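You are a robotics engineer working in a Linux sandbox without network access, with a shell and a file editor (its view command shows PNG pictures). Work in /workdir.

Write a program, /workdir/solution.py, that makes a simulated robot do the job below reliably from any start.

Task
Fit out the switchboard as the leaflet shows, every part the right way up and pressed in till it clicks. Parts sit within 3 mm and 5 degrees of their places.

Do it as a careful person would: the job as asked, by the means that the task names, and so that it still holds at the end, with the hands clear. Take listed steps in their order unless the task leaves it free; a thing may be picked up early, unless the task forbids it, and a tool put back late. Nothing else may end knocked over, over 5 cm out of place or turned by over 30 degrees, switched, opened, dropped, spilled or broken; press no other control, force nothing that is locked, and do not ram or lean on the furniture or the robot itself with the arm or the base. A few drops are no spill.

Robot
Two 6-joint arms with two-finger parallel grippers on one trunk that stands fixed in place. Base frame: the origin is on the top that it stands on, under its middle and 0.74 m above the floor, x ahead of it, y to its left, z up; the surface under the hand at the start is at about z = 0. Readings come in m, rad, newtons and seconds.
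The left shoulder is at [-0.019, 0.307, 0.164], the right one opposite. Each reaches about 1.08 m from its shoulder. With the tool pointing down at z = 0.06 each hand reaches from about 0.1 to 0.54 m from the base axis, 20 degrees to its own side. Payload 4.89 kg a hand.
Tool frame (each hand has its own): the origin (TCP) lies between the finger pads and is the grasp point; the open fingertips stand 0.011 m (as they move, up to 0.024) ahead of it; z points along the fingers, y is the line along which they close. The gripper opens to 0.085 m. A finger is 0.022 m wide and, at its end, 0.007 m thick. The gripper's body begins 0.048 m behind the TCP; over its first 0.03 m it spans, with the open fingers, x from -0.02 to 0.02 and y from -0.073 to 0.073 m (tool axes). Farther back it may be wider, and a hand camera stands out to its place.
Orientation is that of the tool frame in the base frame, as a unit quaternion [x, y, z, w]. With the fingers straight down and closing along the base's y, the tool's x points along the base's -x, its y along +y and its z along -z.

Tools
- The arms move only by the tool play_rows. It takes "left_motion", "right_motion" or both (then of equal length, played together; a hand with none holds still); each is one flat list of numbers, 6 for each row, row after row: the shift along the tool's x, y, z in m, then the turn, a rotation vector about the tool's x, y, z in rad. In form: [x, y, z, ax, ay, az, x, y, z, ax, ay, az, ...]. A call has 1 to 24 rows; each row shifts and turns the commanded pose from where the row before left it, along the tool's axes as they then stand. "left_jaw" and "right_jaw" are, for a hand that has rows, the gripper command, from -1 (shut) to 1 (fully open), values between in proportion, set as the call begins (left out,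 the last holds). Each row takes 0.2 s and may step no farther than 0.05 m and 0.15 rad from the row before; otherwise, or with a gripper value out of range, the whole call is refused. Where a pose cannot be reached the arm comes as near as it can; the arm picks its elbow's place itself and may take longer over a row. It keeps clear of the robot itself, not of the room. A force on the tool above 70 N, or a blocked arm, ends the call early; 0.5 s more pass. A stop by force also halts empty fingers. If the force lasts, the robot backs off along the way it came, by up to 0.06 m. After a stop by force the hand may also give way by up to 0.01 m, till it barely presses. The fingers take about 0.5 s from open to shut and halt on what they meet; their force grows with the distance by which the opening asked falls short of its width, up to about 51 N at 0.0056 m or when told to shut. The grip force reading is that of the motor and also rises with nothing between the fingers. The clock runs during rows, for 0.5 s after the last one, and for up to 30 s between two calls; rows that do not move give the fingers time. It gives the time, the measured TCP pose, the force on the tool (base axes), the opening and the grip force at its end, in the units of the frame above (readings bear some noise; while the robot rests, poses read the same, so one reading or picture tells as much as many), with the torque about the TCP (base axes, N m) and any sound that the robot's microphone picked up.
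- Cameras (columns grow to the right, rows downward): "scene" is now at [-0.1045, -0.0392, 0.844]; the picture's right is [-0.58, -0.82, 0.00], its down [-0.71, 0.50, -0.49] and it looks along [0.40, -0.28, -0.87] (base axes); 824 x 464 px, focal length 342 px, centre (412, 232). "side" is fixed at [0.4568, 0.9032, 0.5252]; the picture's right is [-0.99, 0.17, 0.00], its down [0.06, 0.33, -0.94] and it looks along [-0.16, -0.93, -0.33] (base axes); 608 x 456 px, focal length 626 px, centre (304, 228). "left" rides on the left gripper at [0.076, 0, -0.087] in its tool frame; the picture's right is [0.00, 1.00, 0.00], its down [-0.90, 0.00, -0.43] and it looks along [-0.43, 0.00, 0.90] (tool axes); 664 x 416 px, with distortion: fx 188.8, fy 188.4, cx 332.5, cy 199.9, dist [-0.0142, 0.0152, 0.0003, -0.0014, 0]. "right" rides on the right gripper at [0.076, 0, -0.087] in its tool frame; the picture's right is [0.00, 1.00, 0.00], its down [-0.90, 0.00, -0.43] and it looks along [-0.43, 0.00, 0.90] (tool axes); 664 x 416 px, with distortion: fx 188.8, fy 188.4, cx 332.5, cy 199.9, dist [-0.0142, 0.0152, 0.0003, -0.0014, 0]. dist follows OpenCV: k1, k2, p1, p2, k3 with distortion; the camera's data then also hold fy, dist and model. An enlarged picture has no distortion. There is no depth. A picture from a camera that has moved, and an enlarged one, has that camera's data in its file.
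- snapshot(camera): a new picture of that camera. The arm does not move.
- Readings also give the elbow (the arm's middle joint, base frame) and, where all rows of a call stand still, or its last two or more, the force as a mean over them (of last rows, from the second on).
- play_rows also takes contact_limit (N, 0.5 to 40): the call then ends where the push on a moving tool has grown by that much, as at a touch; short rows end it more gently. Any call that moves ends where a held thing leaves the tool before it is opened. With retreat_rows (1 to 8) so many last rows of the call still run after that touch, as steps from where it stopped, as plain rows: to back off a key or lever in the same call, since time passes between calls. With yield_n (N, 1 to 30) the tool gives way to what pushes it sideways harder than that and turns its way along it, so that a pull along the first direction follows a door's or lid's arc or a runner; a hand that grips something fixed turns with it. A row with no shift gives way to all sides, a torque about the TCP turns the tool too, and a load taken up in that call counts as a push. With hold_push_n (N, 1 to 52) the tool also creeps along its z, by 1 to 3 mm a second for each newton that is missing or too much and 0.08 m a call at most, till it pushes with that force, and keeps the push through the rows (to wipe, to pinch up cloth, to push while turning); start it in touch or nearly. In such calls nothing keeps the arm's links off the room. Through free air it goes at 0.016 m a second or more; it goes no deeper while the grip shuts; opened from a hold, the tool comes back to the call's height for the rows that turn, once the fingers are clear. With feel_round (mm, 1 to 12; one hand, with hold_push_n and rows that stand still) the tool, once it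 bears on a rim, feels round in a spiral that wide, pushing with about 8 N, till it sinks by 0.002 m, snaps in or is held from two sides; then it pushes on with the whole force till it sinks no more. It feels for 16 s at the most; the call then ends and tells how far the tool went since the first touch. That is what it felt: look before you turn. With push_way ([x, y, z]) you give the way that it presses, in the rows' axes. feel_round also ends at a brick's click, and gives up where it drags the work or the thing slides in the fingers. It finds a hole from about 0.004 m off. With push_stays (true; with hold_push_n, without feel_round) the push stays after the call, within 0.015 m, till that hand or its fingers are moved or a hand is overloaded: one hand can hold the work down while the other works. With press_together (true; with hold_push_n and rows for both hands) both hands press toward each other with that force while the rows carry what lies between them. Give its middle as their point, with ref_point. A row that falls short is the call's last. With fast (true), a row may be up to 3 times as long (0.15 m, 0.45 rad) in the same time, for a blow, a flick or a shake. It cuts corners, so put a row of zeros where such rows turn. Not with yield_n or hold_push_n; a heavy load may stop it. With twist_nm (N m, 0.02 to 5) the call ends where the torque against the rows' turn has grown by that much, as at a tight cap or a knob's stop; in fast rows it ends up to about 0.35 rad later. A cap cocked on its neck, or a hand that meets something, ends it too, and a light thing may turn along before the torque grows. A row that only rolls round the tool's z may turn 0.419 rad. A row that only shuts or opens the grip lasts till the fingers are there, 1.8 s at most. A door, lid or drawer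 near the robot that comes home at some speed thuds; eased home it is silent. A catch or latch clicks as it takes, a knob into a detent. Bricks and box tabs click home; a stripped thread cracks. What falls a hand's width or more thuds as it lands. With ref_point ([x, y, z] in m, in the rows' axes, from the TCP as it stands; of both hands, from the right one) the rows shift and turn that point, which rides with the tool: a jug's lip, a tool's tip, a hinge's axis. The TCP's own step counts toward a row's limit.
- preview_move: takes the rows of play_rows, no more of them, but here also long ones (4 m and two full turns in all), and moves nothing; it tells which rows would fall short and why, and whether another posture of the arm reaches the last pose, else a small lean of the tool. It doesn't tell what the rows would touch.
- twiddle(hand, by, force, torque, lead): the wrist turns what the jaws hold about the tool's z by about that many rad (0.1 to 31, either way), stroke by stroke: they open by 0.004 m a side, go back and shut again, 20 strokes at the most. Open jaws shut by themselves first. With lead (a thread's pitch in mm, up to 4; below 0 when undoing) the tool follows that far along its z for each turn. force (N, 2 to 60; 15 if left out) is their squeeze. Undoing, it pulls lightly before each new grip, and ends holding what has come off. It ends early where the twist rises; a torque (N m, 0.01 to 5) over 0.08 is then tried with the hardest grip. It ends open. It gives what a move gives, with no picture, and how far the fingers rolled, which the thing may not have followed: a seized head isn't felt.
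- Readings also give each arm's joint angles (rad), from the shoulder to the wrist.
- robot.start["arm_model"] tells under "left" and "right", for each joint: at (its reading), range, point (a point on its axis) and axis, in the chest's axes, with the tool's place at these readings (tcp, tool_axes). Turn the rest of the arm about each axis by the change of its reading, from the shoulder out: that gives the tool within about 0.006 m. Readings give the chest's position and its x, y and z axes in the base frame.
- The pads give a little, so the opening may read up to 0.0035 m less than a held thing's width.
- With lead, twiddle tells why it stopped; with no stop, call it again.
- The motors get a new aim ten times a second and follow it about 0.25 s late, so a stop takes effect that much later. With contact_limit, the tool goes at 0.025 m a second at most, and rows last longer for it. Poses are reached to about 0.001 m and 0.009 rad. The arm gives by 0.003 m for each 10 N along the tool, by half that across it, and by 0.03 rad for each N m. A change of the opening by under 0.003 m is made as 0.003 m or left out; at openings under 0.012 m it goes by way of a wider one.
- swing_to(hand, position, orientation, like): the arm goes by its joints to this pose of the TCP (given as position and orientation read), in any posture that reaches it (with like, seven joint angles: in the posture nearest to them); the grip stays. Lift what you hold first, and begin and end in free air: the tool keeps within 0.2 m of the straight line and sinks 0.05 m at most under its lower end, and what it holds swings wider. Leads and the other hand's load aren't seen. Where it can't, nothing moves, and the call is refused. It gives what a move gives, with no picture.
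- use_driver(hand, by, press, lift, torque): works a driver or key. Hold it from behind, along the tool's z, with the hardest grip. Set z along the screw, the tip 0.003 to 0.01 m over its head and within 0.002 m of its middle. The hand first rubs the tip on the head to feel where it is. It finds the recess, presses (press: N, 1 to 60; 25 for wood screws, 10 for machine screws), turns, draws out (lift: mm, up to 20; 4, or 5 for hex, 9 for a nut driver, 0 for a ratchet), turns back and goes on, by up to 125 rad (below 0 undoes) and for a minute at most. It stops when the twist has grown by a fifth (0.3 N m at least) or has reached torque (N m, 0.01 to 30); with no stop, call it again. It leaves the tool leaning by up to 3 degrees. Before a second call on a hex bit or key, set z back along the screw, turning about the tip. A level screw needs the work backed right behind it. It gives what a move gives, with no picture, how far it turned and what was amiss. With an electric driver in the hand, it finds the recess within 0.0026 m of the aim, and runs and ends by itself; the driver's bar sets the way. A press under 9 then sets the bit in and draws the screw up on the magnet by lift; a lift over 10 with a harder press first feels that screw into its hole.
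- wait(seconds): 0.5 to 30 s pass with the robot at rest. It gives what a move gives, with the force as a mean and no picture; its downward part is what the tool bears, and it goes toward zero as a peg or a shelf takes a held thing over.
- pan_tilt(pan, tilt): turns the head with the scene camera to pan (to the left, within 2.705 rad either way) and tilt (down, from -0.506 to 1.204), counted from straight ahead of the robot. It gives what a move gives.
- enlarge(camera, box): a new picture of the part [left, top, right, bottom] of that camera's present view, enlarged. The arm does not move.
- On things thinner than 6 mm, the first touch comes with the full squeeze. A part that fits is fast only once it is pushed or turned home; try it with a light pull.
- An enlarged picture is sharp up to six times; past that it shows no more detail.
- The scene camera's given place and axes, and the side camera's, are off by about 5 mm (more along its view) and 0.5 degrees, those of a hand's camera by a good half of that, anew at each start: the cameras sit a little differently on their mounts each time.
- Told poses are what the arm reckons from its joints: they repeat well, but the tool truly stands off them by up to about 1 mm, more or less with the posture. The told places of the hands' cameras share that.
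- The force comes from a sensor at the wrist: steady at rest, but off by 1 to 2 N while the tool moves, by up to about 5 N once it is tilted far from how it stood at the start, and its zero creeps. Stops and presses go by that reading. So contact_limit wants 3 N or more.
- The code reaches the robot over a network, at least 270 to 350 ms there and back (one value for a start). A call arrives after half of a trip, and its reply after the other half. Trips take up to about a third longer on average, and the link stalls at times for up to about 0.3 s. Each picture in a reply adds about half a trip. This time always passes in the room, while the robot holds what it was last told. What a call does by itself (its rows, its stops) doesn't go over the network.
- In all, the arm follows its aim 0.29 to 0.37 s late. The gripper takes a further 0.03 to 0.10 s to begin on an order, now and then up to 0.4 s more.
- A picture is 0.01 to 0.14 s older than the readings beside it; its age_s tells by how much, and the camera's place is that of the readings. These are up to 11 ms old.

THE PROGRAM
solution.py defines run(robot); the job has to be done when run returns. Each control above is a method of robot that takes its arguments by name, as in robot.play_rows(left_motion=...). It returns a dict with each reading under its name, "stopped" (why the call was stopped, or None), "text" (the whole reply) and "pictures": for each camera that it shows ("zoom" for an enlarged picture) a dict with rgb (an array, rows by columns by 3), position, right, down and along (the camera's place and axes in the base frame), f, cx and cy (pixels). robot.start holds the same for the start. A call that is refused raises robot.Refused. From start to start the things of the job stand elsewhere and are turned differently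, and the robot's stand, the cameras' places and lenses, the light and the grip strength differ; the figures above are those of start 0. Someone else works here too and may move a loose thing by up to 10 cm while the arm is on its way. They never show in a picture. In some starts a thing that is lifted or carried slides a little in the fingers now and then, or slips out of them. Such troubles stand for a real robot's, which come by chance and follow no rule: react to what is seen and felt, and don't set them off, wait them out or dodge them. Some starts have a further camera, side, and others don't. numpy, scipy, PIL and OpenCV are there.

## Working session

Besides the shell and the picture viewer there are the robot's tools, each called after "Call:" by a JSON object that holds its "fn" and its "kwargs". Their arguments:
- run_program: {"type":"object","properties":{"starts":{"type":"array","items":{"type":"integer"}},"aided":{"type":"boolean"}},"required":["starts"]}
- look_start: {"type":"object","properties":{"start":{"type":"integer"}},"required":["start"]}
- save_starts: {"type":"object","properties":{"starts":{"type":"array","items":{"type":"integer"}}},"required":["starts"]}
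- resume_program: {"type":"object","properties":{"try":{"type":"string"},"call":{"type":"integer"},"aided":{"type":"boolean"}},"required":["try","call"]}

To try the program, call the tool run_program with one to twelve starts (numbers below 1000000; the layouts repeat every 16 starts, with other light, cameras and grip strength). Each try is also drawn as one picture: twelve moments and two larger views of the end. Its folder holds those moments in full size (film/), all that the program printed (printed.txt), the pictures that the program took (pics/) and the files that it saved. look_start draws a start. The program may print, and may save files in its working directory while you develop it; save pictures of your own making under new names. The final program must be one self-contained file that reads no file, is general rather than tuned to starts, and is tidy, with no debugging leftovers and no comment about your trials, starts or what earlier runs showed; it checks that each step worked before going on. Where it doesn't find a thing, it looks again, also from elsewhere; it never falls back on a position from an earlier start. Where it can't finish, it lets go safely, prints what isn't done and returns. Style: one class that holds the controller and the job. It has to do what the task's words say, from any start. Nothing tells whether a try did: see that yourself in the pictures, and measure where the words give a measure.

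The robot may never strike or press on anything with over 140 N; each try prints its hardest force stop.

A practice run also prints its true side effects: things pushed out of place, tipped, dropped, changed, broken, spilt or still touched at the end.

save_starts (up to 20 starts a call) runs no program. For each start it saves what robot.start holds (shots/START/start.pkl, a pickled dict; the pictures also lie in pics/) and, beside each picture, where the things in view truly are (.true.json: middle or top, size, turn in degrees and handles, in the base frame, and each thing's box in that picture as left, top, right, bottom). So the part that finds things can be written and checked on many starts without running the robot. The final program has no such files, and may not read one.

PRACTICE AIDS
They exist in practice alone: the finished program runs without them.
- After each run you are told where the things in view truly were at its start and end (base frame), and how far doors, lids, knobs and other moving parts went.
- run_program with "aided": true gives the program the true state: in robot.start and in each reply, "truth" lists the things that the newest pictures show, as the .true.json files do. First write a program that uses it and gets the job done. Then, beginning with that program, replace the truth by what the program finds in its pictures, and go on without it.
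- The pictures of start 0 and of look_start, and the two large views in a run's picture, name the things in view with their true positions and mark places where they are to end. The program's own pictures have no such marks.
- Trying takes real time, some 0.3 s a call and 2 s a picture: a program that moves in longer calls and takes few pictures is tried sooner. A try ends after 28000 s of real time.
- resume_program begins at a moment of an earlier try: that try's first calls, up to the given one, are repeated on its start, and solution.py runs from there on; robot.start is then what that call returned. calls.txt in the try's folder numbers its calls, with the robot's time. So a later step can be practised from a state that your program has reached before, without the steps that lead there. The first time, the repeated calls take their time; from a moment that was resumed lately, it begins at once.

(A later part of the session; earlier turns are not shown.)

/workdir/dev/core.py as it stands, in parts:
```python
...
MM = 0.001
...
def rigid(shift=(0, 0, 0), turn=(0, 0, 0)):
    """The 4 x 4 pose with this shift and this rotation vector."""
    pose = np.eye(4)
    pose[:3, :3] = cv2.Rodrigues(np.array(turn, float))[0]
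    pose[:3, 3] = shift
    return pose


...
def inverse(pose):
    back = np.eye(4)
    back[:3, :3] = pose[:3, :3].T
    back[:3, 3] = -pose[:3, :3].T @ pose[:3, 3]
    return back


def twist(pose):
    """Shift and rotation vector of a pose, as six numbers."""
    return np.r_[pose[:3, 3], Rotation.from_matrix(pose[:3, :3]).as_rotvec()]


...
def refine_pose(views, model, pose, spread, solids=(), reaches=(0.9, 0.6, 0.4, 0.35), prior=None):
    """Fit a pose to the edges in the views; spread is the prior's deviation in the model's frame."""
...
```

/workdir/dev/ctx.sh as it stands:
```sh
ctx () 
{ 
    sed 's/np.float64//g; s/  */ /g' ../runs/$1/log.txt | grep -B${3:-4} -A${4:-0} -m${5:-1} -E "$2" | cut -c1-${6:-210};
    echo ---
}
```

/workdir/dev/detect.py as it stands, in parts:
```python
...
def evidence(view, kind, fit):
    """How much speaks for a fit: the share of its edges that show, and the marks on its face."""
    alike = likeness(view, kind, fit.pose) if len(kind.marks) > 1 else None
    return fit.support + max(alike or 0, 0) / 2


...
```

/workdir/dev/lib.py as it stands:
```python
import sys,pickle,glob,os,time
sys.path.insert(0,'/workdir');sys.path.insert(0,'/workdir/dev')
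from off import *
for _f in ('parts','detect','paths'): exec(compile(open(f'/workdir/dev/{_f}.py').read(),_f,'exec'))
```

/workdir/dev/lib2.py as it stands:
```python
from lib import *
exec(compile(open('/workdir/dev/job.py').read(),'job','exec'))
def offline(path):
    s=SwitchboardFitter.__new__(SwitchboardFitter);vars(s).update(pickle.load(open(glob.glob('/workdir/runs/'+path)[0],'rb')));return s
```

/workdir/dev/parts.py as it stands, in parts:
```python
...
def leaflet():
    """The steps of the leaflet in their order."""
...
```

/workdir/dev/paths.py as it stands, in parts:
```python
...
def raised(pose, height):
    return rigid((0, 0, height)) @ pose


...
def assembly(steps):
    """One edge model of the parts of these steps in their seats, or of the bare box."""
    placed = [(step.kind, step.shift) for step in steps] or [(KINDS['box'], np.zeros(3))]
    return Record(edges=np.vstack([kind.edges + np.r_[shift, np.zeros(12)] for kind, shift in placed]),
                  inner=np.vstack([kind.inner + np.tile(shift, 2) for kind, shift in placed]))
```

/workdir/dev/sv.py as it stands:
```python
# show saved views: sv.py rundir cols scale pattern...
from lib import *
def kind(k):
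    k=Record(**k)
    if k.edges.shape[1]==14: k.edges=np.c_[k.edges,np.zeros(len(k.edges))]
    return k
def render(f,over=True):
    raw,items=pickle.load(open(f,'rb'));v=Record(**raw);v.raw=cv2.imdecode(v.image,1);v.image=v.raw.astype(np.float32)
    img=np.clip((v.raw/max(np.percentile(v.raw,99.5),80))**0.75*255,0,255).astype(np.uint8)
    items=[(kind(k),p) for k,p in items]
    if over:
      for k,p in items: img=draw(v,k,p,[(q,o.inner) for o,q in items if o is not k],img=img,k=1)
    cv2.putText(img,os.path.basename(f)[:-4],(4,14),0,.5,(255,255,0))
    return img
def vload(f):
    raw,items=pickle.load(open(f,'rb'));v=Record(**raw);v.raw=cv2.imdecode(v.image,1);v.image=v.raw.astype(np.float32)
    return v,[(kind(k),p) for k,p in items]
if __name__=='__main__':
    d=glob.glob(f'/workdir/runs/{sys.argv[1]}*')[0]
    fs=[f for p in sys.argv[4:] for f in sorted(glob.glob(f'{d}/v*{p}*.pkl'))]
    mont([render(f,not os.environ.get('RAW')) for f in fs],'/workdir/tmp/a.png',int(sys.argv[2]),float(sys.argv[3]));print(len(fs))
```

Call:
{"fn": "run_program", "kwargs": {"starts": [19,45,43,33,40,41,38,36]}}

```text
start 19: the program ran to its end; ended at 1175 s after 694 calls; force stops 0; side effects: none; picture: runs/029_start19/film.png
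truly, at the start (base frame, m): grid frame middle [0.325, -0.11, 0.007], turned -88.0 degrees; pilot lamp module middle [0.115, -0.646, 0.016], turned -103.0 degrees; rocker switch module middle [0.143, -0.324, 0.017], turned -90.0 degrees; rocker switch module middle [0.174, -0.741, 0.017], turned -71.0 degrees; rocker switch module middle [0.174, -0.122, 0.017], turned -103.0 degrees; bell push module middle [0.142, -0.012, 0.017], turned -77.0 degrees; fan regulator module middle [0.089, 0.051, 0.02], turned -107.0 degrees; dimmer module middle [0.255, 0.107, 0.02], turned -112.0 degrees; power switch module middle [0.204, -0.795, 0.017], turned -85.0 degrees; socket module middle [0.131, -0.832, 0.015], turned -123.0 degrees; rocker switch module middle [0.203, -0.615, 0.017], turned -53.0 degrees; rocker switch module middle [0.099, -0.172, 0.017], turned -66.0 degrees; charging port module middle [0.144, -0.24, 0.015], turned -72.0 degrees; power switch module middle [0.12, -0.573, 0.017], turned -107.0 degrees; socket module middle [0.245, -0.869, 0.015], turned -84.0 degrees; cover plate middle [0.338, -0.682, 0.006], turned -88.0 degrees
truly, at the end (base frame, m): grid frame middle [0.273, -0.4, 0.051], turned -90.0 degrees; pilot lamp module middle [0.303, -0.311, 0.052], turned -90.0 degrees; rocker switch module middle [0.243, -0.4, 0.053], turned -90.0 degrees; rocker switch module middle [0.303, -0.355, 0.053], turned -90.0 degrees; rocker switch module middle [0.303, -0.333, 0.053], turned -90.0 degrees; bell push module middle [0.303, -0.4, 0.053], turned -90.0 degrees; fan regulator module middle [0.303, -0.433, 0.056], turned -90.0 degrees; dimmer module middle [0.303, -0.478, 0.056], turned -90.0 degrees; power switch module middle [0.243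, -0.311, 0.053], turned -90.0 degrees; socket module middle [0.243, -0.344, 0.051], turned -90.0 degrees; rocker switch module middle [0.243, -0.378, 0.053], turned -90.0 degrees; rocker switch module middle [0.303, -0.378, 0.053], turned -90.0 degrees; charging port module middle [0.243, -0.422, 0.051], turned -89.0 degrees; power switch module middle [0.243, -0.445, 0.053], turned -91.0 degrees; socket module middle [0.243, -0.478, 0.051], turned -90.0 degrees; cover plate middle [0.273, -0.4, 0.058], turned -90.0 degrees
rocker switch: the hand was stopped on its way.
night light: it did not go home.
night light: it did not go home.
night light: it caught on the way in.
night light: it caught on the way in.
night light: it no longer lies where it was seen.
Giving up: no night light is to be seen.
Not fitted: night light

start 45: the program ran to its end; ended at 1110 s after 656 calls; force stops 0; side effects: none; picture: runs/029_start45/film.png
truly, at the start (base frame, m): grid frame middle [0.336, -0.108, 0.007], turned -93.0 degrees; pilot lamp module middle [0.118, -0.525, 0.016], turned -74.0 degrees; rocker switch module middle [0.114, -0.277, 0.017], turned -92.0 degrees; rocker switch module middle [0.145, -0.642, 0.017], turned -106.0 degrees; rocker switch module middle [0.147, -0.112, 0.017], turned -108.0 degrees; bell push module middle [0.084, -0.055, 0.017], turned -66.0 degrees; fan regulator module middle [0.119, 0.032, 0.02], turned -81.0 degrees; dimmer module middle [0.239, 0.09, 0.02], turned -91.0 degrees; power switch module middle [0.157, -0.741, 0.017], turned -68.0 degrees; socket module middle [0.105, -0.882, 0.015], turned -68.0 degrees; rocker switch module middle [0.187, -0.577, 0.017], turned -81.0 degrees; rocker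 switch module middle [0.215, -0.093, 0.017], turned -102.0 degrees; charging port module middle [0.147, -0.196, 0.015], turned -75.0 degrees; power switch module middle [0.169, -0.695, 0.017], turned -91.0 degrees; socket module middle [0.202, -0.867, 0.015], turned -94.0 degrees; cover plate middle [0.339, -0.692, 0.006], turned -90.0 degrees
truly, at the end (base frame, m): grid frame middle [0.273, -0.4, 0.051], turned -90.0 degrees; pilot lamp module middle [0.303, -0.311, 0.052], turned -91.0 degrees; rocker switch module middle [0.243, -0.378, 0.053], turned -90.0 degrees; rocker switch module middle [0.303, -0.378, 0.053], turned -90.0 degrees; rocker switch module middle [0.303, -0.355, 0.053], turned -90.0 degrees; bell push module middle [0.303, -0.4, 0.053], turned -90.0 degrees; fan regulator module middle [0.303, -0.433, 0.056], turned -90.0 degrees; dimmer module middle [0.303, -0.478, 0.056], turned -90.0 degrees; power switch module middle [0.243, -0.311, 0.053], turned -90.0 degrees; socket module middle [0.243, -0.344, 0.051], turned -90.0 degrees; rocker switch module middle [0.243, -0.4, 0.053], turned -90.0 degrees; rocker switch module middle [0.303, -0.333, 0.053], turned -89.0 degrees; charging port module middle [0.243, -0.422, 0.051], turned -91.0 degrees; power switch module middle [0.243, -0.445, 0.053], turned -90.0 degrees; socket module middle [0.243, -0.478, 0.051], turned -90.0 degrees; cover plate middle [0.273, -0.4, 0.059], turned -90.0 degrees
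grid frame: it no longer lies where it was seen.
pilot lamp: it lies out of reach.
pilot lamp: the fingers did not close on it.
pilot lamp: the fingers did not close on it.
cover plate: the fingers did not close on it.
cover plate: the fingers did not close on it.
cover plate: the fingers did not close on it.
cover plate: the fingers did not close on it.
cover plate: the fingers did not close on it.
cover plate: the fingers did not close on it.
cover plate: the fingers did not close on it.
cover plate: the fingers did not close on it.
cover plate: the fingers did not close on it.
cover plate: the fingers did not close on it.
cover plate: the fingers did not close on it.
cover plate: the fingers did not close on it.
Giving up: the cover plate would not go in.
Not fitted: cover plate, blue knob, orange knob, phone adaptor, night light

start 43: the program ran to its end; ended at 927 s after 575 calls; force stops 0; side effects: none; picture: runs/029_start43/film.png
truly, at the start (base frame, m): grid frame middle [0.333, -0.112, 0.007], turned -88.0 degrees; pilot lamp module middle [0.094, -0.538, 0.016], turned -64.0 degrees; rocker switch module middle [0.199, -0.237, 0.017], turned -85.0 degrees; rocker switch module middle [0.221, -0.643, 0.017], turned -105.0 degrees; rocker switch module middle [0.14, -0.137, 0.017], turned -75.0 degrees; bell push module middle [0.107, -0.056, 0.017], turned -84.0 degrees; fan regulator module middle [0.139, 0.018, 0.02], turned -81.0 degrees; dimmer module middle [0.222, 0.083, 0.02], turned -70.0 degrees; power switch module middle [0.113, -0.716, 0.017], turned -76.0 degrees; socket module middle [0.14, -0.777, 0.015], turned -71.0 degrees; rocker switch module middle [0.172, -0.572, 0.017], turned -63.0 degrees; rocker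 switch module middle [0.18, -0.074, 0.017], turned -99.0 degrees; charging port module middle [0.102, -0.2, 0.015], turned -107.0 degrees; power switch module middle [0.11, -0.63, 0.017], turned -82.0 degrees; socket module middle [0.234, -0.849, 0.015], turned -115.0 degrees; cover plate middle [0.343, -0.673, 0.006], turned -90.0 degrees
truly, at the end (base frame, m): grid frame middle [0.273, -0.4, 0.051], turned -90.0 degrees; pilot lamp module middle [0.303, -0.311, 0.052], turned -89.0 degrees; rocker switch module middle [0.243, -0.378, 0.053], turned -90.0 degrees; rocker switch module middle [0.303, -0.378, 0.053], turned -90.0 degrees; rocker switch module middle [0.303, -0.355, 0.053], turned -90.0 degrees; bell push module middle [0.303, -0.4, 0.053], turned -90.0 degrees; fan regulator module middle [0.303, -0.433, 0.056], turned -90.0 degrees; dimmer module middle [0.303, -0.478, 0.056], turned -90.0 degrees; power switch module middle [0.243, -0.311, 0.053], turned -90.0 degrees; socket module middle [0.243, -0.344, 0.051], turned -90.0 degrees; rocker switch module middle [0.243, -0.4, 0.053], turned -90.0 degrees; rocker switch module middle [0.303, -0.333, 0.053], turned -90.0 degrees; charging port module middle [0.243, -0.422, 0.051], turned -90.0 degrees; power switch module middle [0.243, -0.445, 0.053], turned -90.0 degrees; socket module middle [0.243, -0.478, 0.051], turned -90.0 degrees; cover plate middle [0.273, -0.4, 0.059], turned -90.0 degrees
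cover plate: the fingers did not close on it.
cover plate: the fingers did not close on it.
cover plate: the fingers did not close on it.
cover plate: the fingers did not close on it.
cover plate: the fingers did not close on it.
cover plate: the fingers did not close on it.
cover plate: the fingers did not close on it.
cover plate: the fingers did not close on it.
cover plate: the fingers did not close on it.
cover plate: the fingers did not close on it.
cover plate: the fingers did not close on it.
cover plate: the fingers did not close on it.
Giving up: the cover plate would not go in.
Not fitted: cover plate, blue knob, orange knob, phone adaptor, night light

start 33: the program ran to its end; ended at 1131 s after 626 calls; force stops 0; side effects: none; picture: runs/029_start33/film.png
truly, at the start (base frame, m): grid frame middle [0.328, -0.124, 0.007], turned -92.0 degrees; pilot lamp module middle [0.11, -0.586, 0.016], turned -99.0 degrees; rocker switch module middle [0.206, -0.232, 0.017], turned -103.0 degrees; rocker switch module middle [0.114, -0.695, 0.017], turned -97.0 degrees; rocker switch module middle [0.12, -0.11, 0.017], turned -115.0 degrees; bell push module middle [0.141, -0.03, 0.017], turned -90.0 degrees; fan regulator module middle [0.091, 0.028, 0.02], turned -86.0 degrees; dimmer module middle [0.229, 0.058, 0.02], turned -87.0 degrees; power switch module middle [0.294, -0.838, 0.017], turned -74.0 degrees; socket module middle [0.085, -0.805, 0.015], turned -123.0 degrees; rocker switch module middle [0.175, -0.584, 0.017], turned -76.0 degrees; rocker switch module middle [0.196, -0.142, 0.017], turned -81.0 degrees; charging port module middle [0.134, -0.209, 0.015], turned -60.0 degrees; power switch module middle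 [0.183, -0.693, 0.017], turned -88.0 degrees; socket module middle [0.197, -0.859, 0.015], turned -113.0 degrees; cover plate middle [0.346, -0.672, 0.006], turned -89.0 degrees
truly, at the end (base frame, m): grid frame middle [0.273, -0.4, 0.051], turned -90.0 degrees; pilot lamp module middle [0.303, -0.311, 0.052], turned -90.0 degrees; rocker switch module middle [0.243, -0.378, 0.053], turned -90.0 degrees; rocker switch module middle [0.303, -0.333, 0.053], turned -90.0 degrees; rocker switch module middle [0.303, -0.378, 0.053], turned -90.0 degrees; bell push module middle [0.303, -0.4, 0.053], turned -90.0 degrees; fan regulator module middle [0.303, -0.433, 0.056], turned -90.0 degrees; dimmer module middle [0.303, -0.478, 0.056], turned -90.0 degrees; power switch module middle [0.243, -0.311, 0.053], turned -89.0 degrees; socket module middle [0.243, -0.344, 0.051], turned -90.0 degrees; rocker switch module middle [0.243, -0.4, 0.053], turned -90.0 degrees; rocker switch module middle [0.303, -0.355, 0.053], turned -90.0 degrees; charging port module middle [0.243, -0.422, 0.051], turned -89.0 degrees; power switch module middle [0.243, -0.445, 0.053], turned -90.0 degrees; socket module middle [0.243, -0.478, 0.051], turned -90.0 degrees; cover plate middle [0.273, -0.4, 0.058], turned -90.0 degrees
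fan regulator: the hand fell short.
fan regulator: the hand fell short.
fan regulator: the hand fell short.
Every part is fitted.

start 40: the program ran to its end; ended at 1003 s after 563 calls; force stops 0; side effects: none; picture: runs/029_start40/film.png
truly, at the start (base frame, m): grid frame middle [0.362, -0.216, 0.007], turned -91.0 degrees; pilot lamp module middle [0.224, -0.735, 0.016], turned -124.0 degrees; rocker switch module middle [0.159, -0.317, 0.017], turned -76.0 degrees; rocker switch module middle [0.095, -0.716, 0.017], turned -89.0 degrees; rocker switch module middle [0.222, -0.246, 0.017], turned -103.0 degrees; bell push module middle [0.201, -0.079, 0.017], turned -111.0 degrees; fan regulator module middle [0.074, -0.16, 0.02], turned -118.0 degrees; dimmer module middle [0.182, -0.008, 0.02], turned -124.0 degrees; power switch module middle [0.123, -0.9, 0.017], turned -64.0 degrees; socket module middle [0.215, -0.949, 0.015], turned -102.0 degrees; rocker switch module middle [0.161, -0.664, 0.017], turned -75.0 degrees; rocker switch module middle [0.179, -0.153, 0.017], turned -104.0 degrees; charging port module middle [0.136, -0.24, 0.015], turned -99.0 degrees; power switch module middle [0.174, -0.799, 0.017], turned -82.0 degrees; socket module middle [0.285, -0.966, 0.015], turned -95.0 degrees; cover plate middle [0.343, -0.785, 0.006], turned -90.0 degrees
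truly, at the end (base frame, m): grid frame middle [0.273, -0.5, 0.051], turned -90.0 degrees; pilot lamp module middle [0.303, -0.411, 0.052], turned -90.0 degrees; rocker switch module middle [0.243, -0.5, 0.053], turned -91.0 degrees; rocker switch module middle [0.303, -0.433, 0.053], turned -91.0 degrees; rocker switch module middle [0.243, -0.478, 0.053], turned -90.0 degrees; bell push module middle [0.303, -0.5, 0.053], turned -90.0 degrees; fan regulator module middle [0.303, -0.533, 0.056], turned -90.0 degrees; dimmer module middle [0.303, -0.578, 0.056], turned -90.0 degrees; power switch module middle [0.243, -0.545, 0.053], turned -90.0 degrees; socket module middle [0.243, -0.444, 0.051], turned -90.0 degrees; rocker switch module middle [0.303, -0.478, 0.053], turned -90.0 degrees; rocker switch module middle [0.303, -0.455, 0.053], turned -90.0 degrees; charging port module middle [0.243, -0.522, 0.051], turned -90.0 degrees; power switch module middle [0.243, -0.411, 0.053], turned -90.0 degrees; socket module middle [0.243, -0.578, 0.051], turned -90.0 degrees; cover plate middle [0.273, -0.5, 0.058], turned -90.0 degrees
cover plate: the fingers did not close on it.
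Every part is fitted.

start 41: the program ran to its end; ended at 976 s after 579 calls; force stops 0; side effects: none; picture: runs/029_start41/film.png
truly, at the start (base frame, m): grid frame middle [0.33, -0.228, 0.007], turned -93.0 degrees; pilot lamp module middle [0.112, -0.68, 0.016], turned -92.0 degrees; rocker switch module middle [0.208, -0.334, 0.017], turned -69.0 degrees; rocker switch module middle [0.12, -0.806, 0.017], turned -93.0 degrees; rocker switch module middle [0.211, -0.231, 0.017], turned -116.0 degrees; bell push module middle [0.149, -0.122, 0.017], turned -88.0 degrees; fan regulator module middle [0.163, -0.029, 0.02], turned -112.0 degrees; dimmer module middle [0.244, 0.004, 0.02], turned -104.0 degrees; power switch module middle [0.193, -0.931, 0.017], turned -119.0 degrees; socket module middle [0.076, -0.93, 0.015], turned -122.0 degrees; rocker switch module middle [0.123, -0.581, 0.017], turned -111.0 degrees; rocker switch module middle [0.172, -0.175, 0.017], turned -63.0 degrees; charging port module middle [0.107, -0.266, 0.015], turned -92.0 degrees; power switch module middle [0.178, -0.732, 0.017], turned -120.0 degrees; socket module middle [0.199, -0.994, 0.015], turned -87.0 degrees; cover plate middle [0.335, -0.788, 0.006], turned -92.0 degrees
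truly, at the end (base frame, m): grid frame middle [0.273, -0.5, 0.051], turned -90.0 degrees; pilot lamp module middle [0.303, -0.411, 0.052], turned -89.0 degrees; rocker switch module middle [0.243, -0.5, 0.053], turned -89.0 degrees; rocker switch module middle [0.303, -0.433, 0.053], turned -90.0 degrees; rocker switch module middle [0.303, -0.478, 0.053], turned -91.0 degrees; bell push module middle [0.303, -0.5, 0.053], turned -90.0 degrees; fan regulator module middle [0.303, -0.533, 0.056], turned -90.0 degrees; dimmer module middle [0.303, -0.578, 0.056], turned -90.0 degrees; power switch module middle [0.243, -0.411, 0.053], turned -90.0 degrees; socket module middle [0.243, -0.444, 0.051], turned -90.0 degrees; rocker switch module middle [0.243, -0.478, 0.053], turned -90.0 degrees; rocker switch module middle [0.303, -0.455, 0.053], turned -90.0 degrees; charging port module middle [0.243, -0.522, 0.051], turned -90.0 degrees; power switch module middle [0.243, -0.545, 0.053], turned -90.0 degrees; socket module middle [0.243, -0.578, 0.051], turned -90.0 degrees; cover plate middle [0.273, -0.5, 0.058], turned -90.0 degrees
Setting up: the box is not to be seen.
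rocker switch: it no longer lies where it was seen.
Every part is fitted.

start 38: the program ran to its end; ended at 915 s after 514 calls; force stops 0; side effects: none; picture: runs/029_start38/film.png
truly, at the start (base frame, m): grid frame middle [0.329, -0.138, 0.007], turned -88.0 degrees; pilot lamp module middle [0.14, -0.61, 0.016], turned -114.0 degrees; rocker switch module middle [0.105, -0.271, 0.017], turned -123.0 degrees; rocker switch module middle [0.221, -0.743, 0.017], turned -77.0 degrees; rocker switch module middle [0.212, -0.194, 0.017], turned -90.0 degrees; bell push module middle [0.134, -0.01, 0.017], turned -98.0 degrees; fan regulator module middle [0.09, 0.05, 0.02], turned -96.0 degrees; dimmer module middle [0.203, 0.058, 0.02], turned -102.0 degrees; power switch module middle [0.147, -0.699, 0.017], turned -102.0 degrees; socket module middle [0.141, -0.784, 0.015], turned -108.0 degrees; rocker switch module middle [0.163, -0.526, 0.017], turned -89.0 degrees; rocker switch module middle [0.121, -0.07, 0.017], turned -94.0 degrees; charging port module middle [0.151, -0.141, 0.015], turned -101.0 degrees; power switch module middle [0.225, -0.7, 0.017], turned -94.0 degrees; socket module middle [0.254, -0.862, 0.015], turned -120.0 degrees; cover plate middle [0.343, -0.685, 0.006], turned -90.0 degrees
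truly, at the end (base frame, m): grid frame middle [0.273, -0.4, 0.051], turned -90.0 degrees; pilot lamp module middle [0.303, -0.311, 0.052], turned -90.0 degrees; rocker switch module middle [0.243, -0.378, 0.053], turned -90.0 degrees; rocker switch module middle [0.303, -0.378, 0.053], turned -90.0 degrees; rocker switch module middle [0.303, -0.333, 0.053], turned -90.0 degrees; bell push module middle [0.303, -0.4, 0.053], turned -90.0 degrees; fan regulator module middle [0.303, -0.433, 0.056], turned -90.0 degrees; dimmer module middle [0.303, -0.478, 0.056], turned -90.0 degrees; power switch module middle [0.243, -0.445, 0.053], turned -90.0 degrees; socket module middle [0.243, -0.344, 0.051], turned -90.0 degrees; rocker switch module middle [0.243, -0.4, 0.053], turned -91.0 degrees; rocker switch module middle [0.303, -0.355, 0.053], turned -90.0 degrees; charging port module middle [0.243, -0.422, 0.051], turned -90.0 degrees; power switch module middle [0.243, -0.311, 0.053], turned -90.0 degrees; socket module middle [0.243, -0.478, 0.051], turned -90.0 degrees; cover plate middle [0.273, -0.4, 0.058], turned -90.0 degrees
Every part is fitted.

start 36: the program ran to its end; ended at 947 s after 544 calls; force stops 0; side effects: none; picture: runs/029_start36/film.png
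truly, at the start (base frame, m): grid frame middle [0.334, -0.214, 0.007], turned -85.0 degrees; pilot lamp module middle [0.093, -0.681, 0.016], turned -98.0 degrees; rocker switch module middle [0.205, -0.283, 0.017], turned -75.0 degrees; rocker switch module middle [0.131, -0.775, 0.017], turned -102.0 degrees; rocker switch module middle [0.151, -0.212, 0.017], turned -112.0 degrees; bell push module middle [0.114, -0.125, 0.017], turned -52.0 degrees; fan regulator module middle [0.134, -0.023, 0.02], turned -108.0 degrees; dimmer module middle [0.242, -0.019, 0.02], turned -57.0 degrees; power switch module middle [0.229, -0.832, 0.017], turned -98.0 degrees; socket module middle [0.076, -0.856, 0.015], turned -84.0 degrees; rocker switch module middle [0.167, -0.672, 0.017], turned -56.0 degrees; rocker switch module middle [0.212, -0.14, 0.017], turned -110.0 degrees; charging port module middle [0.116, -0.292, 0.015], turned -85.0 degrees; power switch module middle [0.258, -0.759, 0.017], turned -102.0 degrees; socket module middle [0.279, -0.889, 0.015], turned -100.0 degrees; cover plate middle [0.423, -0.781, 0.006], turned -86.0 degrees
truly, at the end (base frame, m): grid frame middle [0.273, -0.5, 0.051], turned -90.0 degrees; pilot lamp module middle [0.303, -0.411, 0.052], turned -89.0 degrees; rocker switch module middle [0.243, -0.478, 0.053], turned -90.0 degrees; rocker switch module middle [0.303, -0.433, 0.053], turned -90.0 degrees; rocker switch module middle [0.243, -0.5, 0.053], turned -90.0 degrees; bell push module middle [0.303, -0.5, 0.053], turned -90.0 degrees; fan regulator module middle [0.303, -0.533, 0.056], turned -90.0 degrees; dimmer module middle [0.303, -0.578, 0.056], turned -90.0 degrees; power switch module middle [0.243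, -0.411, 0.053], turned -90.0 degrees; socket module middle [0.243, -0.444, 0.051], turned -90.0 degrees; rocker switch module middle [0.303, -0.478, 0.053], turned -90.0 degrees; rocker switch module middle [0.303, -0.455, 0.053], turned -90.0 degrees; charging port module middle [0.243, -0.522, 0.051], turned -90.0 degrees; power switch module middle [0.243, -0.545, 0.053], turned -90.0 degrees; socket module middle [0.243, -0.578, 0.051], turned -90.0 degrees; cover plate middle [0.273, -0.5, 0.058], turned -90.0 degrees
fan regulator: it no longer lies where it was seen.
Every part is fitted.
```

```bash
cd /workdir/dev; . ./ctx.sh; ctx 029_start43 '== 15' 0 62 1 400 | grep -vE ' play .* \{\} ' | sed 's/miss \[[^]]*\]//' | cut -c1-170 | tail -42
```

```text
[419 720] play 7 {'contact_limit': 6}  F [0.7, -0.5, -1.4] open 0.0133 
[420 720] held [ 0.03 0.07 0.57 -5.74 2.52 -1.09] 0.91 267
[422 726] play 2 {'contact_limit': 6}  F [1.0, -0.1, -1.1] open 0.0136 
[424 727] held [ 0.06 0.1 0.61 -6.22 3.71 -1.04] 0.88 270
[424 727] anchor [ 0.31 0.43 -0.36] [-0.12 -0.27 -0.58] 0.78 513
[424 727] at [-0.23 0.51 16.65 -2.45 1.26 0.98]
[426 730] play 3 {'contact_limit': 6}  F [0.3, -0.5, -0.7] open 0.0136 
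[426 730] inserted 11.78 gap 11.78
[427 732] play 1 {'right_jaw': -0.5764705882352941}  F [0.7, -0.3, -0.1] open 0.0185 
[430 735] play 1 {'right_jaw': 1.0}  F [0.3, -0.6, -0.7] open 0.0851 
[431 735] anchor [0.22 0.15 0.75] [ 0.1 -0.12 0.16] 0.73 1003
[431 735] loose [-0. 0.6 3.52 -7.68 18.25 0.92] [0.71 0.69 0.58 0.54 0.53 0.3 0.22] 0.86
[431 735] nudge [-0.44 -0.37 0. ]
[433 741] play 14 {'right_jaw': -1.0}  F [0.6, -1.3, -0.3] open 0.0 
[434 743] play 1 {'contact_limit': 4}  F [0.3, -1.0, -0.1] open 0.0 
[435 745] play 9 {'contact_limit': 4}  F [0.8, -1.3, 0.7] open 0.0 stopped in row 8 (right hand): the force on the tool changed by as much as was asked; the commanded pos
[435 745] TEXT stopped in row 8 (right hand): the force on the tool changed by as much as was asked; the commanded pose now lies on the row's line, as far along as the to
[439 751] play 12 {'right_jaw': 1.0}  F [0.9, -0.4, -0.2] open 0.0851 
[440 751] anchor [ 0.07 -0.19 0.64] [ 0.16 -0.31 0.8 ] 0.75 1038
[440 751] loose [ 0.68 0.31 4.12 -9.58 18.86 0.02] [0.7 0.7 0.68 0.62 0.54 0.41 0.29] 0.85
[440 751] nudge [-0.12 0.3 0. ]
[442 756] play 12 {'right_jaw': -1.0}  F [0.7, -1.3, -0.2] open 0.0 
[443 758] play 1 {'contact_limit': 4}  F [0.9, -1.4, 0.2] open 0.0 
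[444 760] play 8 {'contact_limit': 4}  F [0.5, -0.9, 0.0] open 0.0 stopped in row 7 (right hand): the force on the tool changed by as much as was asked; the commanded pos
[444 760] TEXT stopped in row 7 (right hand): the force on the tool changed by as much as was asked; the commanded pose now lies on the row's line, as far along as the to
[448 766] play 12 {'right_jaw': 1.0}  F [0.5, -0.1, -0.4] open 0.0851 
[449 766] anchor [-0.31 -0.1 -0.23] [-0.14 -0.42 0.57] 0.75 1029
[449 766] loose [ 0.41 -0.14 4.25 -8.61 19.9 -0.55] [0.65 0.64 0.62 0.52 0.51 0.43 0.28] 0.8
[449 766] nudge [0.31 0.02 0. ]
[451 772] play 13 {'right_jaw': -1.0}  F [1.5, -1.2, -0.6] open 0.0 
[452 773] play 1 {'contact_limit': 4}  F [0.8, -1.3, -0.1] open 0.0 
[453 776] play 8 {'contact_limit': 4}  F [1.1, -1.0, 0.6] open 0.0 stopped in row 8 (right hand): the force on the tool changed by as much as was asked; the commanded pos
[453 776] TEXT stopped in row 8 (right hand): the force on the tool changed by as much as was asked; the commanded pose now lies on the row's line, as far along as the to
[457 782] play 12 {'right_jaw': 1.0}  F [0.9, -0.5, -0.9] open 0.0851 
[458 782] anchor [ 0.11 0.12 -0.01] [-0.03 -0.3 0.56] 0.78 1035
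[458 782] loose [ 0.38 0.21 4.22 -11.35 20.47 -0.8 ] [0.66 0.66 0.65 0.53 0.54 0.43 0.28] 0.81
[460 786] play 2 {'right_jaw': -0.5764705882352941}  F [0.8, -0.8, -0.3] open 0.0175 
[461 787] play 1 {'contact_limit': 6}  F [0.6, -0.6, 0.5] open 0.0175 
[462 788] play 1 {'right_jaw': -1.0}  F [0.7, -0.7, 0.3] open 0.0 
[462 788] TROUBLE the fingers did not close on it
[462 788] == 15 cover plate
---
```

```bash
cd /workdir/runs; for d in 029* 028*; do awk '/== 15/{f=1} /== 16/{f=0} f' $d/log.txt | sed 's/np.float64//g; s/  */ /g' | grep -E ' (at|loose|pressed|grip) ' | head -7 | cut -d']' -f2 | tr '\n' '|' | cut -c1-330 | sed "s/^/$d /"; echo; done | grep -v '^$'; cd ../dev; python3 sv.py 029_start43 2 1 '0431*loose' '0424*align'
```

```text
029_start19  grip (0, 8, (22.37), (0.0))| at [-0.28 0.45 16.52 -1.3 4.8 -6.61| at [-0.05 0.11 16.52 3.13 -7.31 3.51| at [ 0.06 0.3 16.79 2.28 1.15 -0.3 | loose [ 0.42 0.43 4.1 -10.4 23.09 0.33| loose [ 0.48 -0.84 2.19 3.97 4. 4.01| pressed 0.16076722469299254 [-17.5, 5.9, 50.8|
029_start33  grip (0, 8, (22.37), (0.0))| at [ 0.15 0.77 15.96 7.87 -9.01 -4.7 | at [-0.03 0.48 17.45 -2.28 2.92 -1.01| loose [ 0.03 0.28 4.24 -14.04 23.47 0.15| loose [ 0.63 0.26 4.22 -12.33 21.56 0.21| loose [ 0.72 0.63 2.9 -10.48 8.14 -1.29| pressed -0.44 [-10.7, 4.4, 31.5|
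029_start36  grip (180, 0, (22.37), (0.0))| at [-0.52 0.06 17.16 0.08 -3.02 3.96| at [-0.72 0.12 17.07 -3.51 6.67 -5.03| at [ 0.08 -0.5 17.18 3.4 1.4 -2.06| loose [-1.12 -0.12 1.75 9.8 -4.18 7.94| pressed -1.09 [-7.2, 4.3, 29.7|
029_start38  grip (0, 8, (22.37), (0.0))| at [ 0.42 0.77 16.29 -2.7 -0.99 0.23| loose [ 0.01 0.36 3.71 -11.43 20.46 -0.98| loose [ 0.53 -0.8 2.29 6.18 4.44 4.1 | pressed 0.43 [-12.6, 4.5, 34.2|
029_start40  grip (0, 0, (22.37), (0.0))| at [-0.62 -0.21 16.91 -2.71 3.08 -2.96| at [-0.12 0.43 17.13 2.27 -1.1 -1.64| loose [-0.15 -0.04 3.58 2.6 18.38 1.08| loose [ 0.49 0.31 3.85 -16.11 17.56 -0.44| loose [-0.54 -0.24 4.32 36.46 7.22 3.39| loose [ 0.02 -0.22 4.73 39.58 -5.28 8. |
029_start41  grip (0, 0, (22.37), (0.0))| at [-0.8 0.86 17.21 -0.82 1.27 3.4 | at [ 0.74 -0.4 16.95 -0.39 0.57 -3.96| at [ 0.06 -0.03 17.21 -0.13 -0.95 2.04| loose [ 0.02 0.09 3.55 -23.68 11.88 -5.87| loose [ 0.31 0.68 2.42 -8.79 9.29 -4.61| pressed -0.24 [-7.6, 5.4, 23.2|
029_start43  grip (0, 8, (22.37), (0.0))| at [-0.23 0.51 16.65 -2.45 1.26 0.98| loose [-0. 0.6 3.52 -7.68 18.25 0.92| loose [ 0.68 0.31 4.12 -9.58 18.86 0.02| loose [ 0.41 -0.14 4.25 -8.61 19.9 -0.55| loose [ 0.38 0.21 4.22 -11.35 20.47 -0.8 | loose [ 0.33 0.1 4.06 -9.86 19.57 -0.32|
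029_start45  grip (0, 8, (22.37), (0.0))| at [ 0.05 1.36 16.96 1.35 -3.58 -8.38| at [-0.83 -0.21 17.05 -4. 0.46 1.74| loose [ 0.06 -0.43 4.51 27.79 11.63 2.38| loose [ 0.4 -0.42 4.59 23.38 16.68 1.82| loose [ 0.03 -0.46 4.58 26.45 13.81 1.72| loose [ 0.51 -0.34 4.35 14.18 19.66 2.05|
028_start17  grip (0, 8, (22.37), (0.0))| play 13 {'right_jaw': -0.45882352941176474} miss [-0.58 -0.31 -0.06 -7.89 3.35 1.04| play 2 {'contact_limit': 8} miss [-0.33 0.41 0.3 -9.28 1.94 0.83| play 1 {'right_jaw': -1.0} miss [-0.31 0.51 0.2 -6.45 1.95 1.03| play 2 {} miss [-0.45 -0.4 -0.22 -9.28 1.94 0.83| play 1 {} miss [-0.19 0.02 -0.16 -
028_start23  grip (0, 0, (22.37), (0.0))| at [-1.32 0.3 16.74 -5.29 1.64 -6.18| at [ 0.4 -0.16 17.2 -1.14 -2.83 -0.29| loose [ 0.83 -0.02 1.77 -4.94 11.8 -2.28| pressed -0.32 [-12.0, 6.7, 36.7|
028_start24  grip (0, 0, (22.37), (0.0))| at [ 0.27 0.13 16.99 -2.38 2.09 -4.64| at [ 0.32 -0.04 17.33 -3.28 1.26 0.43| loose [ 1. -0.23 2.01 -3.06 10.57 -3.03| pressed 0.52 [-12.9, 8.8, 47.8|
028_start25  grip (0, 0, (22.37), (0.0))| at [-0.01 0.07 16.63 -1.54 -2.37 -0.92| loose [ 0.89 0.13 1.88 -2.01 9.88 -2.05| pressed 0.1721809428780613 [-10.6, 7.1, 36.6|
028_start26  grip (0, 8, (22.37), (0.0))| at [ 0.2 0.54 16.57 2.96 -3.14 3.45| at [-0.61 -0.09 17. -3.38 2.54 -2.8 | at [-0.36 -0.04 16.93 7.04 0.05 -0.48| loose [ 0.78 0.3 1.95 -4.53 10.07 -1.19| pressed -0.03773799398733291 [-8.8, 2.4, 24.1|
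028_start27  grip (0, 8, (22.37), (0.0))| at [-0.03 0.59 16.8 -5.68 1.32 -0.9 | loose [ -1.35 -0.3 1.49 -0.46 -12.39 0.5 | pressed -0.84 [-10.2, 2.6, 32.5|
028_start28  grip (0, 8, (22.37), (0.0))| at [ 0.08 -0.25 17.6 -4.73 2.16 2.3 | loose [-0.74 -0.48 1.65 0.59 -6.95 3.51| pressed -0.65 [-5.5, 0.4, 22.3|
028_start30  grip (0, 8, (22.37), (0.0))| at [-0.92 0.99 16.47 -6.88 3.53 -5.55| at [ 0.26 0.08 17.13 1.2 -4.45 5.02| at [-0.17 -0.25 17.29 7.33 1.32 -1.3 | loose [-1.08 -0.4 1.6 -0.87 -8.72 1.96| pressed -0.64 [-10.7, 5.8, 34.6|
028_start37  grip (0, 8, (22.37), (0.0))| at [ 0.42 0.6 16.48 -2.29 -0.11 -4.34| at [-0.09 -0.34 16.76 -2.32 -1.29 5.04| at [ 0.59 0.57 17.05 -0.36 -1.15 -4.28| at [-0.24 -0.52 17.42 6.5 3.32 2.79| at [ 0.14 -0.4 16.55 0.93 -3.15 1.63| loose [ -1.15 0.03 1.41 0.81 -10.74 0.65|
2
```

View /workdir/tmp/a.png

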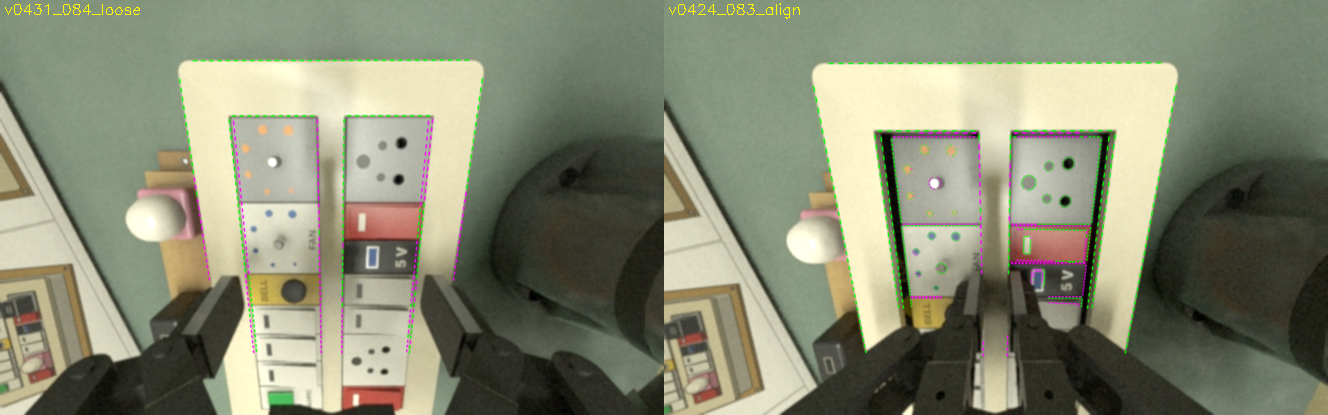

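```bash
cd /workdir/dev; cat > q7.py <<'EOF'
from lib2 import *
from sv import vload
import re
for d in sorted(glob.glob('/workdir/runs/029*')):
    sts=sorted(glob.glob(d+'/state_*.pkl'));s=offline(os.path.basename(d)+'/state_01.pkl');steps=leaflet()
    log=open(d+'/log.txt').read().split('\n');marks=[(int(l[1:].split()[0]),int(l.split()[3])) for l in log if ' == ' in l]
    for f in sorted(glob.glob(d+'/v*loose.pkl')):
        c=int(os.path.basename(f)[1:5]);i=[k for cc,k in marks if cc<c][-1]
        if str(i) not in sys.argv[1].split(','): continue
        v,items=vload(f);step=steps[i];goal=s.box@rigid(step.shift);sol=[(s.box,assembly(steps[:i]).inner)]
        out=[]
        for S in ((),sol):
            fits=[refine_pose([v],step.kind,raised(goal,h),[1.5*MM]*2+[3*MM]+[0.03]*3,S,reaches=(2,1.5,1,0.7,0.5)) for h in np.arange(MM,step.catch+8*MM,3*MM)]
            fit=max(fits,key=lambda fit:fit.support-(fit.pose-goal)[2,3]/0.2)
            out.append(f"{np.round(twist(inverse(goal)@fit.pose)*1e3,1)} {fit.support:.2f} {evidence(v,step.kind,fit):.2f}")
        print(os.path.basename(d)[-2:],c,i,*out)
        if len(sys.argv)>2: break
EOF
python3 q7.py 15 1; python3 q7.py 0 1
```

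```text
19 428 15 [  0.4   0.4   4.1 -10.4  23.1   0.3] 0.65 0.81 [ 0.5  0.4  1.9 -8.4  2.   0.1] 1.00 1.17
33 496 15 [  0.    0.3   4.2 -14.   23.5   0.2] 0.66 0.82 [ 0.  -0.1  1.9 -3.5 -0.9  1.9] 1.00 1.16
36 436 15 [-1.1 -0.1  1.7  9.7 -4.1  7.9] 0.56 0.67 [-0.   0.4  1.4 -8.8  0.5  5.5] 1.00 1.09
38 406 15 [  0.    0.4   3.7 -11.3  20.4  -1. ] 0.66 0.83 [-0.1 -0.   1.9 -2.5  0.3  0.8] 1.00 1.17
40 436 15 [-0.7 -0.   4.6 38.1 -8.1  9.6] 0.63 0.81 [-0.   0.1  1.7 -3.6 -0.2  0.1] 1.00 1.20
41 452 15 [  0.    0.1   3.5 -23.9  11.7  -5.9] 0.63 0.82 [  0.2   0.2   1.8 -13.4   2.2  -4.8] 1.00 1.19
43 431 15 [-0.   0.6  3.5 -7.7 18.2  0.9] 0.71 0.86 [-0.1  0.7  1.7 -8.1 -0.9 -0.3] 1.00 1.15
45 511 15 [ 0.1 -0.4  4.5 27.7 11.9  2.3] 0.71 0.87 [ 0.3 -0.3  1.8 -3.5  0.2 -0.1] 1.00 1.16
19 42 0 [ 0.3  0.1  1.4  0.   0.8 -2.1] 0.83 0.87 [ 0.3  0.1  1.4  0.   0.8 -2.1] 0.83 0.87
33 44 0 [ 0.1  0.5  1.4 -1.9  0.   2.6] 0.83 0.87 [ 0.1  0.5  1.4 -1.9  0.   2.6] 0.83 0.87
36 47 0 [ 0.3 -0.   1.7 -1.4  0.7  0.1] 0.85 0.89 [ 0.3 -0.   1.7 -1.4  0.7  0.1] 0.85 0.89
38 42 0 [ 0.2  0.3  1.5 -0.4  1.5 -0. ] 0.84 0.87 [ 0.2  0.3  1.5 -0.4  1.5 -0. ] 0.84 0.87
40 43 0 [ 0.   0.1  1.4 -1.   1.3 -0.3] 0.82 0.86 [ 0.   0.1  1.4 -1.   1.3 -0.3] 0.82 0.86
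41 59 0 [ 0.5 -0.3  1.7 -0.2  2.9  0.6] 0.84 0.89 [ 0.5 -0.3  1.7 -0.2  2.9  0.6] 0.84 0.89
43 42 0 [-0.1  0.5  1.  -1.2  0.5  1.4] 0.81 0.84 [-0.1  0.5  1.  -1.2  0.5  1.4] 0.81 0.84
45 55 0 [ 0.1  0.4  1.8 -0.7  1.8 -0.2] 0.81 0.85 [ 0.1  0.4  1.8 -0.7  1.8 -0.2] 0.81 0.85
```

```bash
cd /workdir/runs; cat 029*/log.txt | sed 's/np.float64//g; s/  */ /g' | awk '/ == /{n=$4} / loose /{print n, $0}' | python3 -c "
import sys,re,numpy as np
R={}
for l in sys.stdin:
    n=int(l.split()[0]);m=re.search(r'loose \[([^]]*)\] \[([^]]*)\] (\S+)',l);R.setdefault(n,[]).append([*map(float,m.group(1).split()),float(m.group(3))])
np.set_printoptions(precision=1,suppress=True,linewidth=200)
for n in sorted(R):
    a=np.array(R[n]);print(n,len(a),'xy max',np.abs(a[:,:2]).max(0),'z',a[:10,2],'ev min %.2f'%a[:,6].min())
"
```

```text
0 8 xy max [0.5 0.5] z [1.4 1.4 1.7 1.5 1.4 1.7 1.  1.8] ev min 0.84
1 8 xy max [0.7 0.4] z [0.8 0.3 1.2 1.2 1.2 1.2 0.4 1.2] ev min 1.18
2 8 xy max [0.2 0.4] z [1.2 1.5 1.4 1.3 1.7 1.6 1.1 1.2] ev min 1.04
3 8 xy max [0.3 0.5] z [1.3 1.2 1.3 1.4 1.5 1.2 1.3 1.2] ev min 1.01
4 8 xy max [0.2 0.2] z [1.5 1.4 1.3 1.3 1.5 1.4 1.2 1.2] ev min 1.02
5 8 xy max [0.6 0.4] z [2.1 1.3 1.8 2.7 1.8 1.7 1.6 2.4] ev min 0.97
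6 8 xy max [0.5 0.2] z [1.1 1.4 1.2 1.1 1.4 1.1 1.4 1.1] ev min 1.02
7 8 xy max [0.9 0.3] z [0.8 0.7 1.2 1.2 0.8 1.5 1.3 0.7] ev min 1.14
8 8 xy max [0.6 0.3] z [1.  0.9 1.5 1.2 1.8 1.5 1.2 1.1] ev min 1.21
9 8 xy max [0.3 0.3] z [1.3 1.4 1.5 1.4 1.6 1.4 1.7 1.6] ev min 1.13
10 8 xy max [0.3 0.5] z [0.9 1.1 1.1 1.1 0.8 0.9 1.1 0.9] ev min 1.05
11 8 xy max [0.5 0.5] z [0.7 0.8 1.  0.7 1.2 0.8 0.9 1. ] ev min 1.30
12 8 xy max [0.6 1.4] z [ 1.8  4.7  2.4 -0.1  2.2  1.8  1.2  2.9] ev min 1.04
13 8 xy max [0.5 0.4] z [1.7 3.4 1.3 1.8 1.1 1.3 2.2 3.1] ev min 1.13
14 8 xy max [0.6 0.2] z [0.8 1.6 1.1 1.1 1.3 1.5 1.3 1.5] ev min 1.26
15 45 xy max [1.1 0.8] z [4.1 2.2 4.2 4.2 2.9 1.8 3.7 2.3 3.6 3.9] ev min 0.67
16 6 xy max [0.5 0.3] z [1.2 1.5 1.2 1.1 1.5 1.2] ev min 0.81
17 6 xy max [0.5 0.4] z [1.1 1.1 1.1 1.1 1.2 1. ] ev min 0.83
18 6 xy max [1.3 0.7] z [4.9 5.5 6.6 4.2 6.1 6. ] ev min 1.32
19 14 xy max [1.1 1.8] z [4.3 5.5 5.5 4.3 5.3 8.4 8.2 5.8 5.6 5.4] ev min 1.04
```

```bash
cd /workdir/dev; . ./ctx.sh; ctx 029_start19 '== 19' 0 175 1 400 | grep -E 'held|at \[|inserted|loose|pressed|TROUBLE|felt|grip|contact_limit|hold_push|stock' | sed 's/miss \[[^]]*\]//; s/the commanded.*//; s/the force on.*//' | cut -c1-130 | head -64
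```

```text
[520 894] grip (270, 16, (0.0), (0.0))
[523 900] play 2 {'contact_limit': 8}  F [0.0, -0.5, 0.7] open 0.0452 stops so far: 1
[526 904] held [-0.02 0.21 -0.31 5.24 -1.41 1.61] 0.7 57
[529 907] held [ 0.02 0.36 -1.02 4.45 -0.63 0.37] 0.63 55
[529 907] at [ 0.06 -0.14 26.83 1.67 -3.72 0.62]
[531 912] play 13 {'contact_limit': 6}  F [0.0, -0.3, -0.8] open 0.036 stops so far: 1 | stopped in row 11 (right hand): 
[531 912] inserted 10.1 gap 1.5
[532 914] play 5 {'contact_limit': 18}  F [-1.8, -1.1, 12.2] open 0.036 stops so far: 1
[532 914] inserted 1.5 gap 1.5
[536 919] loose [ 0.18 0.43 4.31 -2.17 -1.56 2.13] [0.92 0.91 0.91 0.85 0.63 0.67 0.67] 1.16
[539 924] play 1 {'contact_limit': 15}  F [-1.0, -0.3, 0.5] open 0.0 stops so far: 1
[545 935] pressed 0.93 [-3.8, 2.5, 54.2] False
[548 937] loose [ 0.32 -1.04 5.48 -23.65 -0.78 -0.95] [0.79 0.82 0.75 0.66 0.49 0.57 0.65] 1.07
[551 942] play 1 {'contact_limit': 15}  F [-0.8, 0.0, 0.4] open 0.0 stops so far: 1
[558 954] pressed 0.59 [-5.4, 2.8, 60.7] False
[561 957] loose [ 0.26 -1.09 5.51 -24.16 3.86 -2.01] [0.8 0.81 0.73 0.72 0.64 0.5 0.71] 1.06
[564 962] play 1 {'contact_limit': 15}  F [-0.6, -0.1, 0.7] open 0.0 stops so far: 1
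[571 974] pressed 0.33 [-7.2, 0.2, 58.3] False
[574 978] loose [ 0.45 -1.01 4.32 -22.15 11. 1.04] [0.79 0.74 0.78 0.59 0.52 0.62 0.64] 1.04
[577 983] play 1 {'contact_limit': 6}  F [-0.7, -0.3, 0.7] open 0.0404 stops so far: 1
[578 984] TROUBLE it did not go home
[583 988] held [-0.01 0.8 -0.17 2.08 0.41 0.37] 0.63 60
[583 988] at [ 0.18 1. 27.48 3.05 -3.39 0.04]
[585 994] play 13 {'contact_limit': 6}  F [-0.7, -0.9, -0.9] open 0.036 stops so far: 1 | stopped in row 11 (right hand): 
[585 994] inserted 11.06 gap 1.5
[586 995] play 5 {'contact_limit': 18}  F [-4.6, 0.8, 11.9] open 0.036 stops so far: 1
[586 995] inserted 1.5 gap 1.5
[590 1000] loose [ 0.27 0.52 5.32 8.49 10.42 -0.4 ] [0.74 0.92 0.89 0.84 0.55 0.56 0.55] 1.17
[593 1005] play 1 {'contact_limit': 15}  F [-0.1, -0.2, 0.7] open 0.0 stops so far: 1
[599 1015] pressed 1.56 [-4.1, 1.9, 50.8] False
[602 1018] loose [ 0.94 -0.8 8.41 8.71 -2.92 0.6 ] [0.81 0.8 0.83 0.87 0.63 0.6 0.56] 1.11
[605 1023] play 1 {'contact_limit': 15}  F [-0.8, -0.5, 0.1] open 0.0 stops so far: 1
[612 1036] pressed 1.17 [-4.0, 1.9, 51.3] False
[615 1038] loose [ 1. -0.95 8.23 14.78 -4.82 -2.27] [0.79 0.78 0.83 0.86 0.48 0.57 0.59] 1.1
[618 1043] play 1 {'contact_limit': 15}  F [-0.2, -0.3, 0.8] open 0.0 stops so far: 1
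[625 1055] pressed 1.07 [-4.0, 2.0, 52.0] False
[628 1058] loose [ 1.04 -1.22 5.78 -22.7 13.96 -2.12] [0.87 0.87 0.85 0.62 0.46 0.63 0.67] 1.12
[631 1063] play 1 {'contact_limit': 6}  F [-0.7, -0.8, 0.7] open 0.04 stops so far: 1
[632 1064] TROUBLE it did not go home
[641 1072] held [ 1.8 1.18 4.99 145.34 -59.97 -30.94] 0.59 86
[641 1072] at [ 2. 2.22 33.01 149.85 -65.77 -30.9 ]
[643 1075] held [ 1.87 1.01 5.27 139.1 -60. -31.9 ] 0.6 43
[643 1075] at [-0.25 -0.33 27.18 -5.28 0.77 -4.12]
[645 1079] play 11 {'contact_limit': 6}  F [-0.6, -0.8, 1.8] open 0.036 stops so far: 1 | stopped in row 5 (right hand): 
[645 1079] inserted 23.07 gap 5.87
[646 1086] play 2 {'hold_push_n': 12, 'feel_round': 3, 'push_way': [-0.4143594787553698, -0.0677809782651857, 0.9075857873231566]}
[646 1086] TEXT stopped in row 2 (right hand): it sank and bears again, or is held from two sides; 
[646 1086] felt
[646 1086] TROUBLE it caught on the way in
[650 1090] held [ 1.89 0.88 5.37 135.46 -60.67 -32.7 ] 0.55 42
[650 1090] at [-0.72 -0.42 28.12 -6.01 -4.07 -1.64]
[652 1094] play 12 {'contact_limit': 6}  F [-0.2, -0.7, 1.4] open 0.036 stops so far: 1 | stopped in row 6 (right hand): 
[652 1094] inserted 23.22 gap 5.96
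[653 1106] play 2 {'hold_push_n': 12, 'feel_round': 3, 'push_way': [-0.4047377671368685, -0.06197500881911129, 0.9123302242800762]
[653 1106] TEXT stopped in row 2 (right hand): it sank and bears again, or is held from two sides; 
[653 1106] felt
[653 1106] TROUBLE it caught on the way in
[658 1114] play 13 {'contact_limit': 4}  F [-0.1, -1.1, 2.1] open 0.036 stops so far: 1 | stopped in row 2 (right hand): 
```

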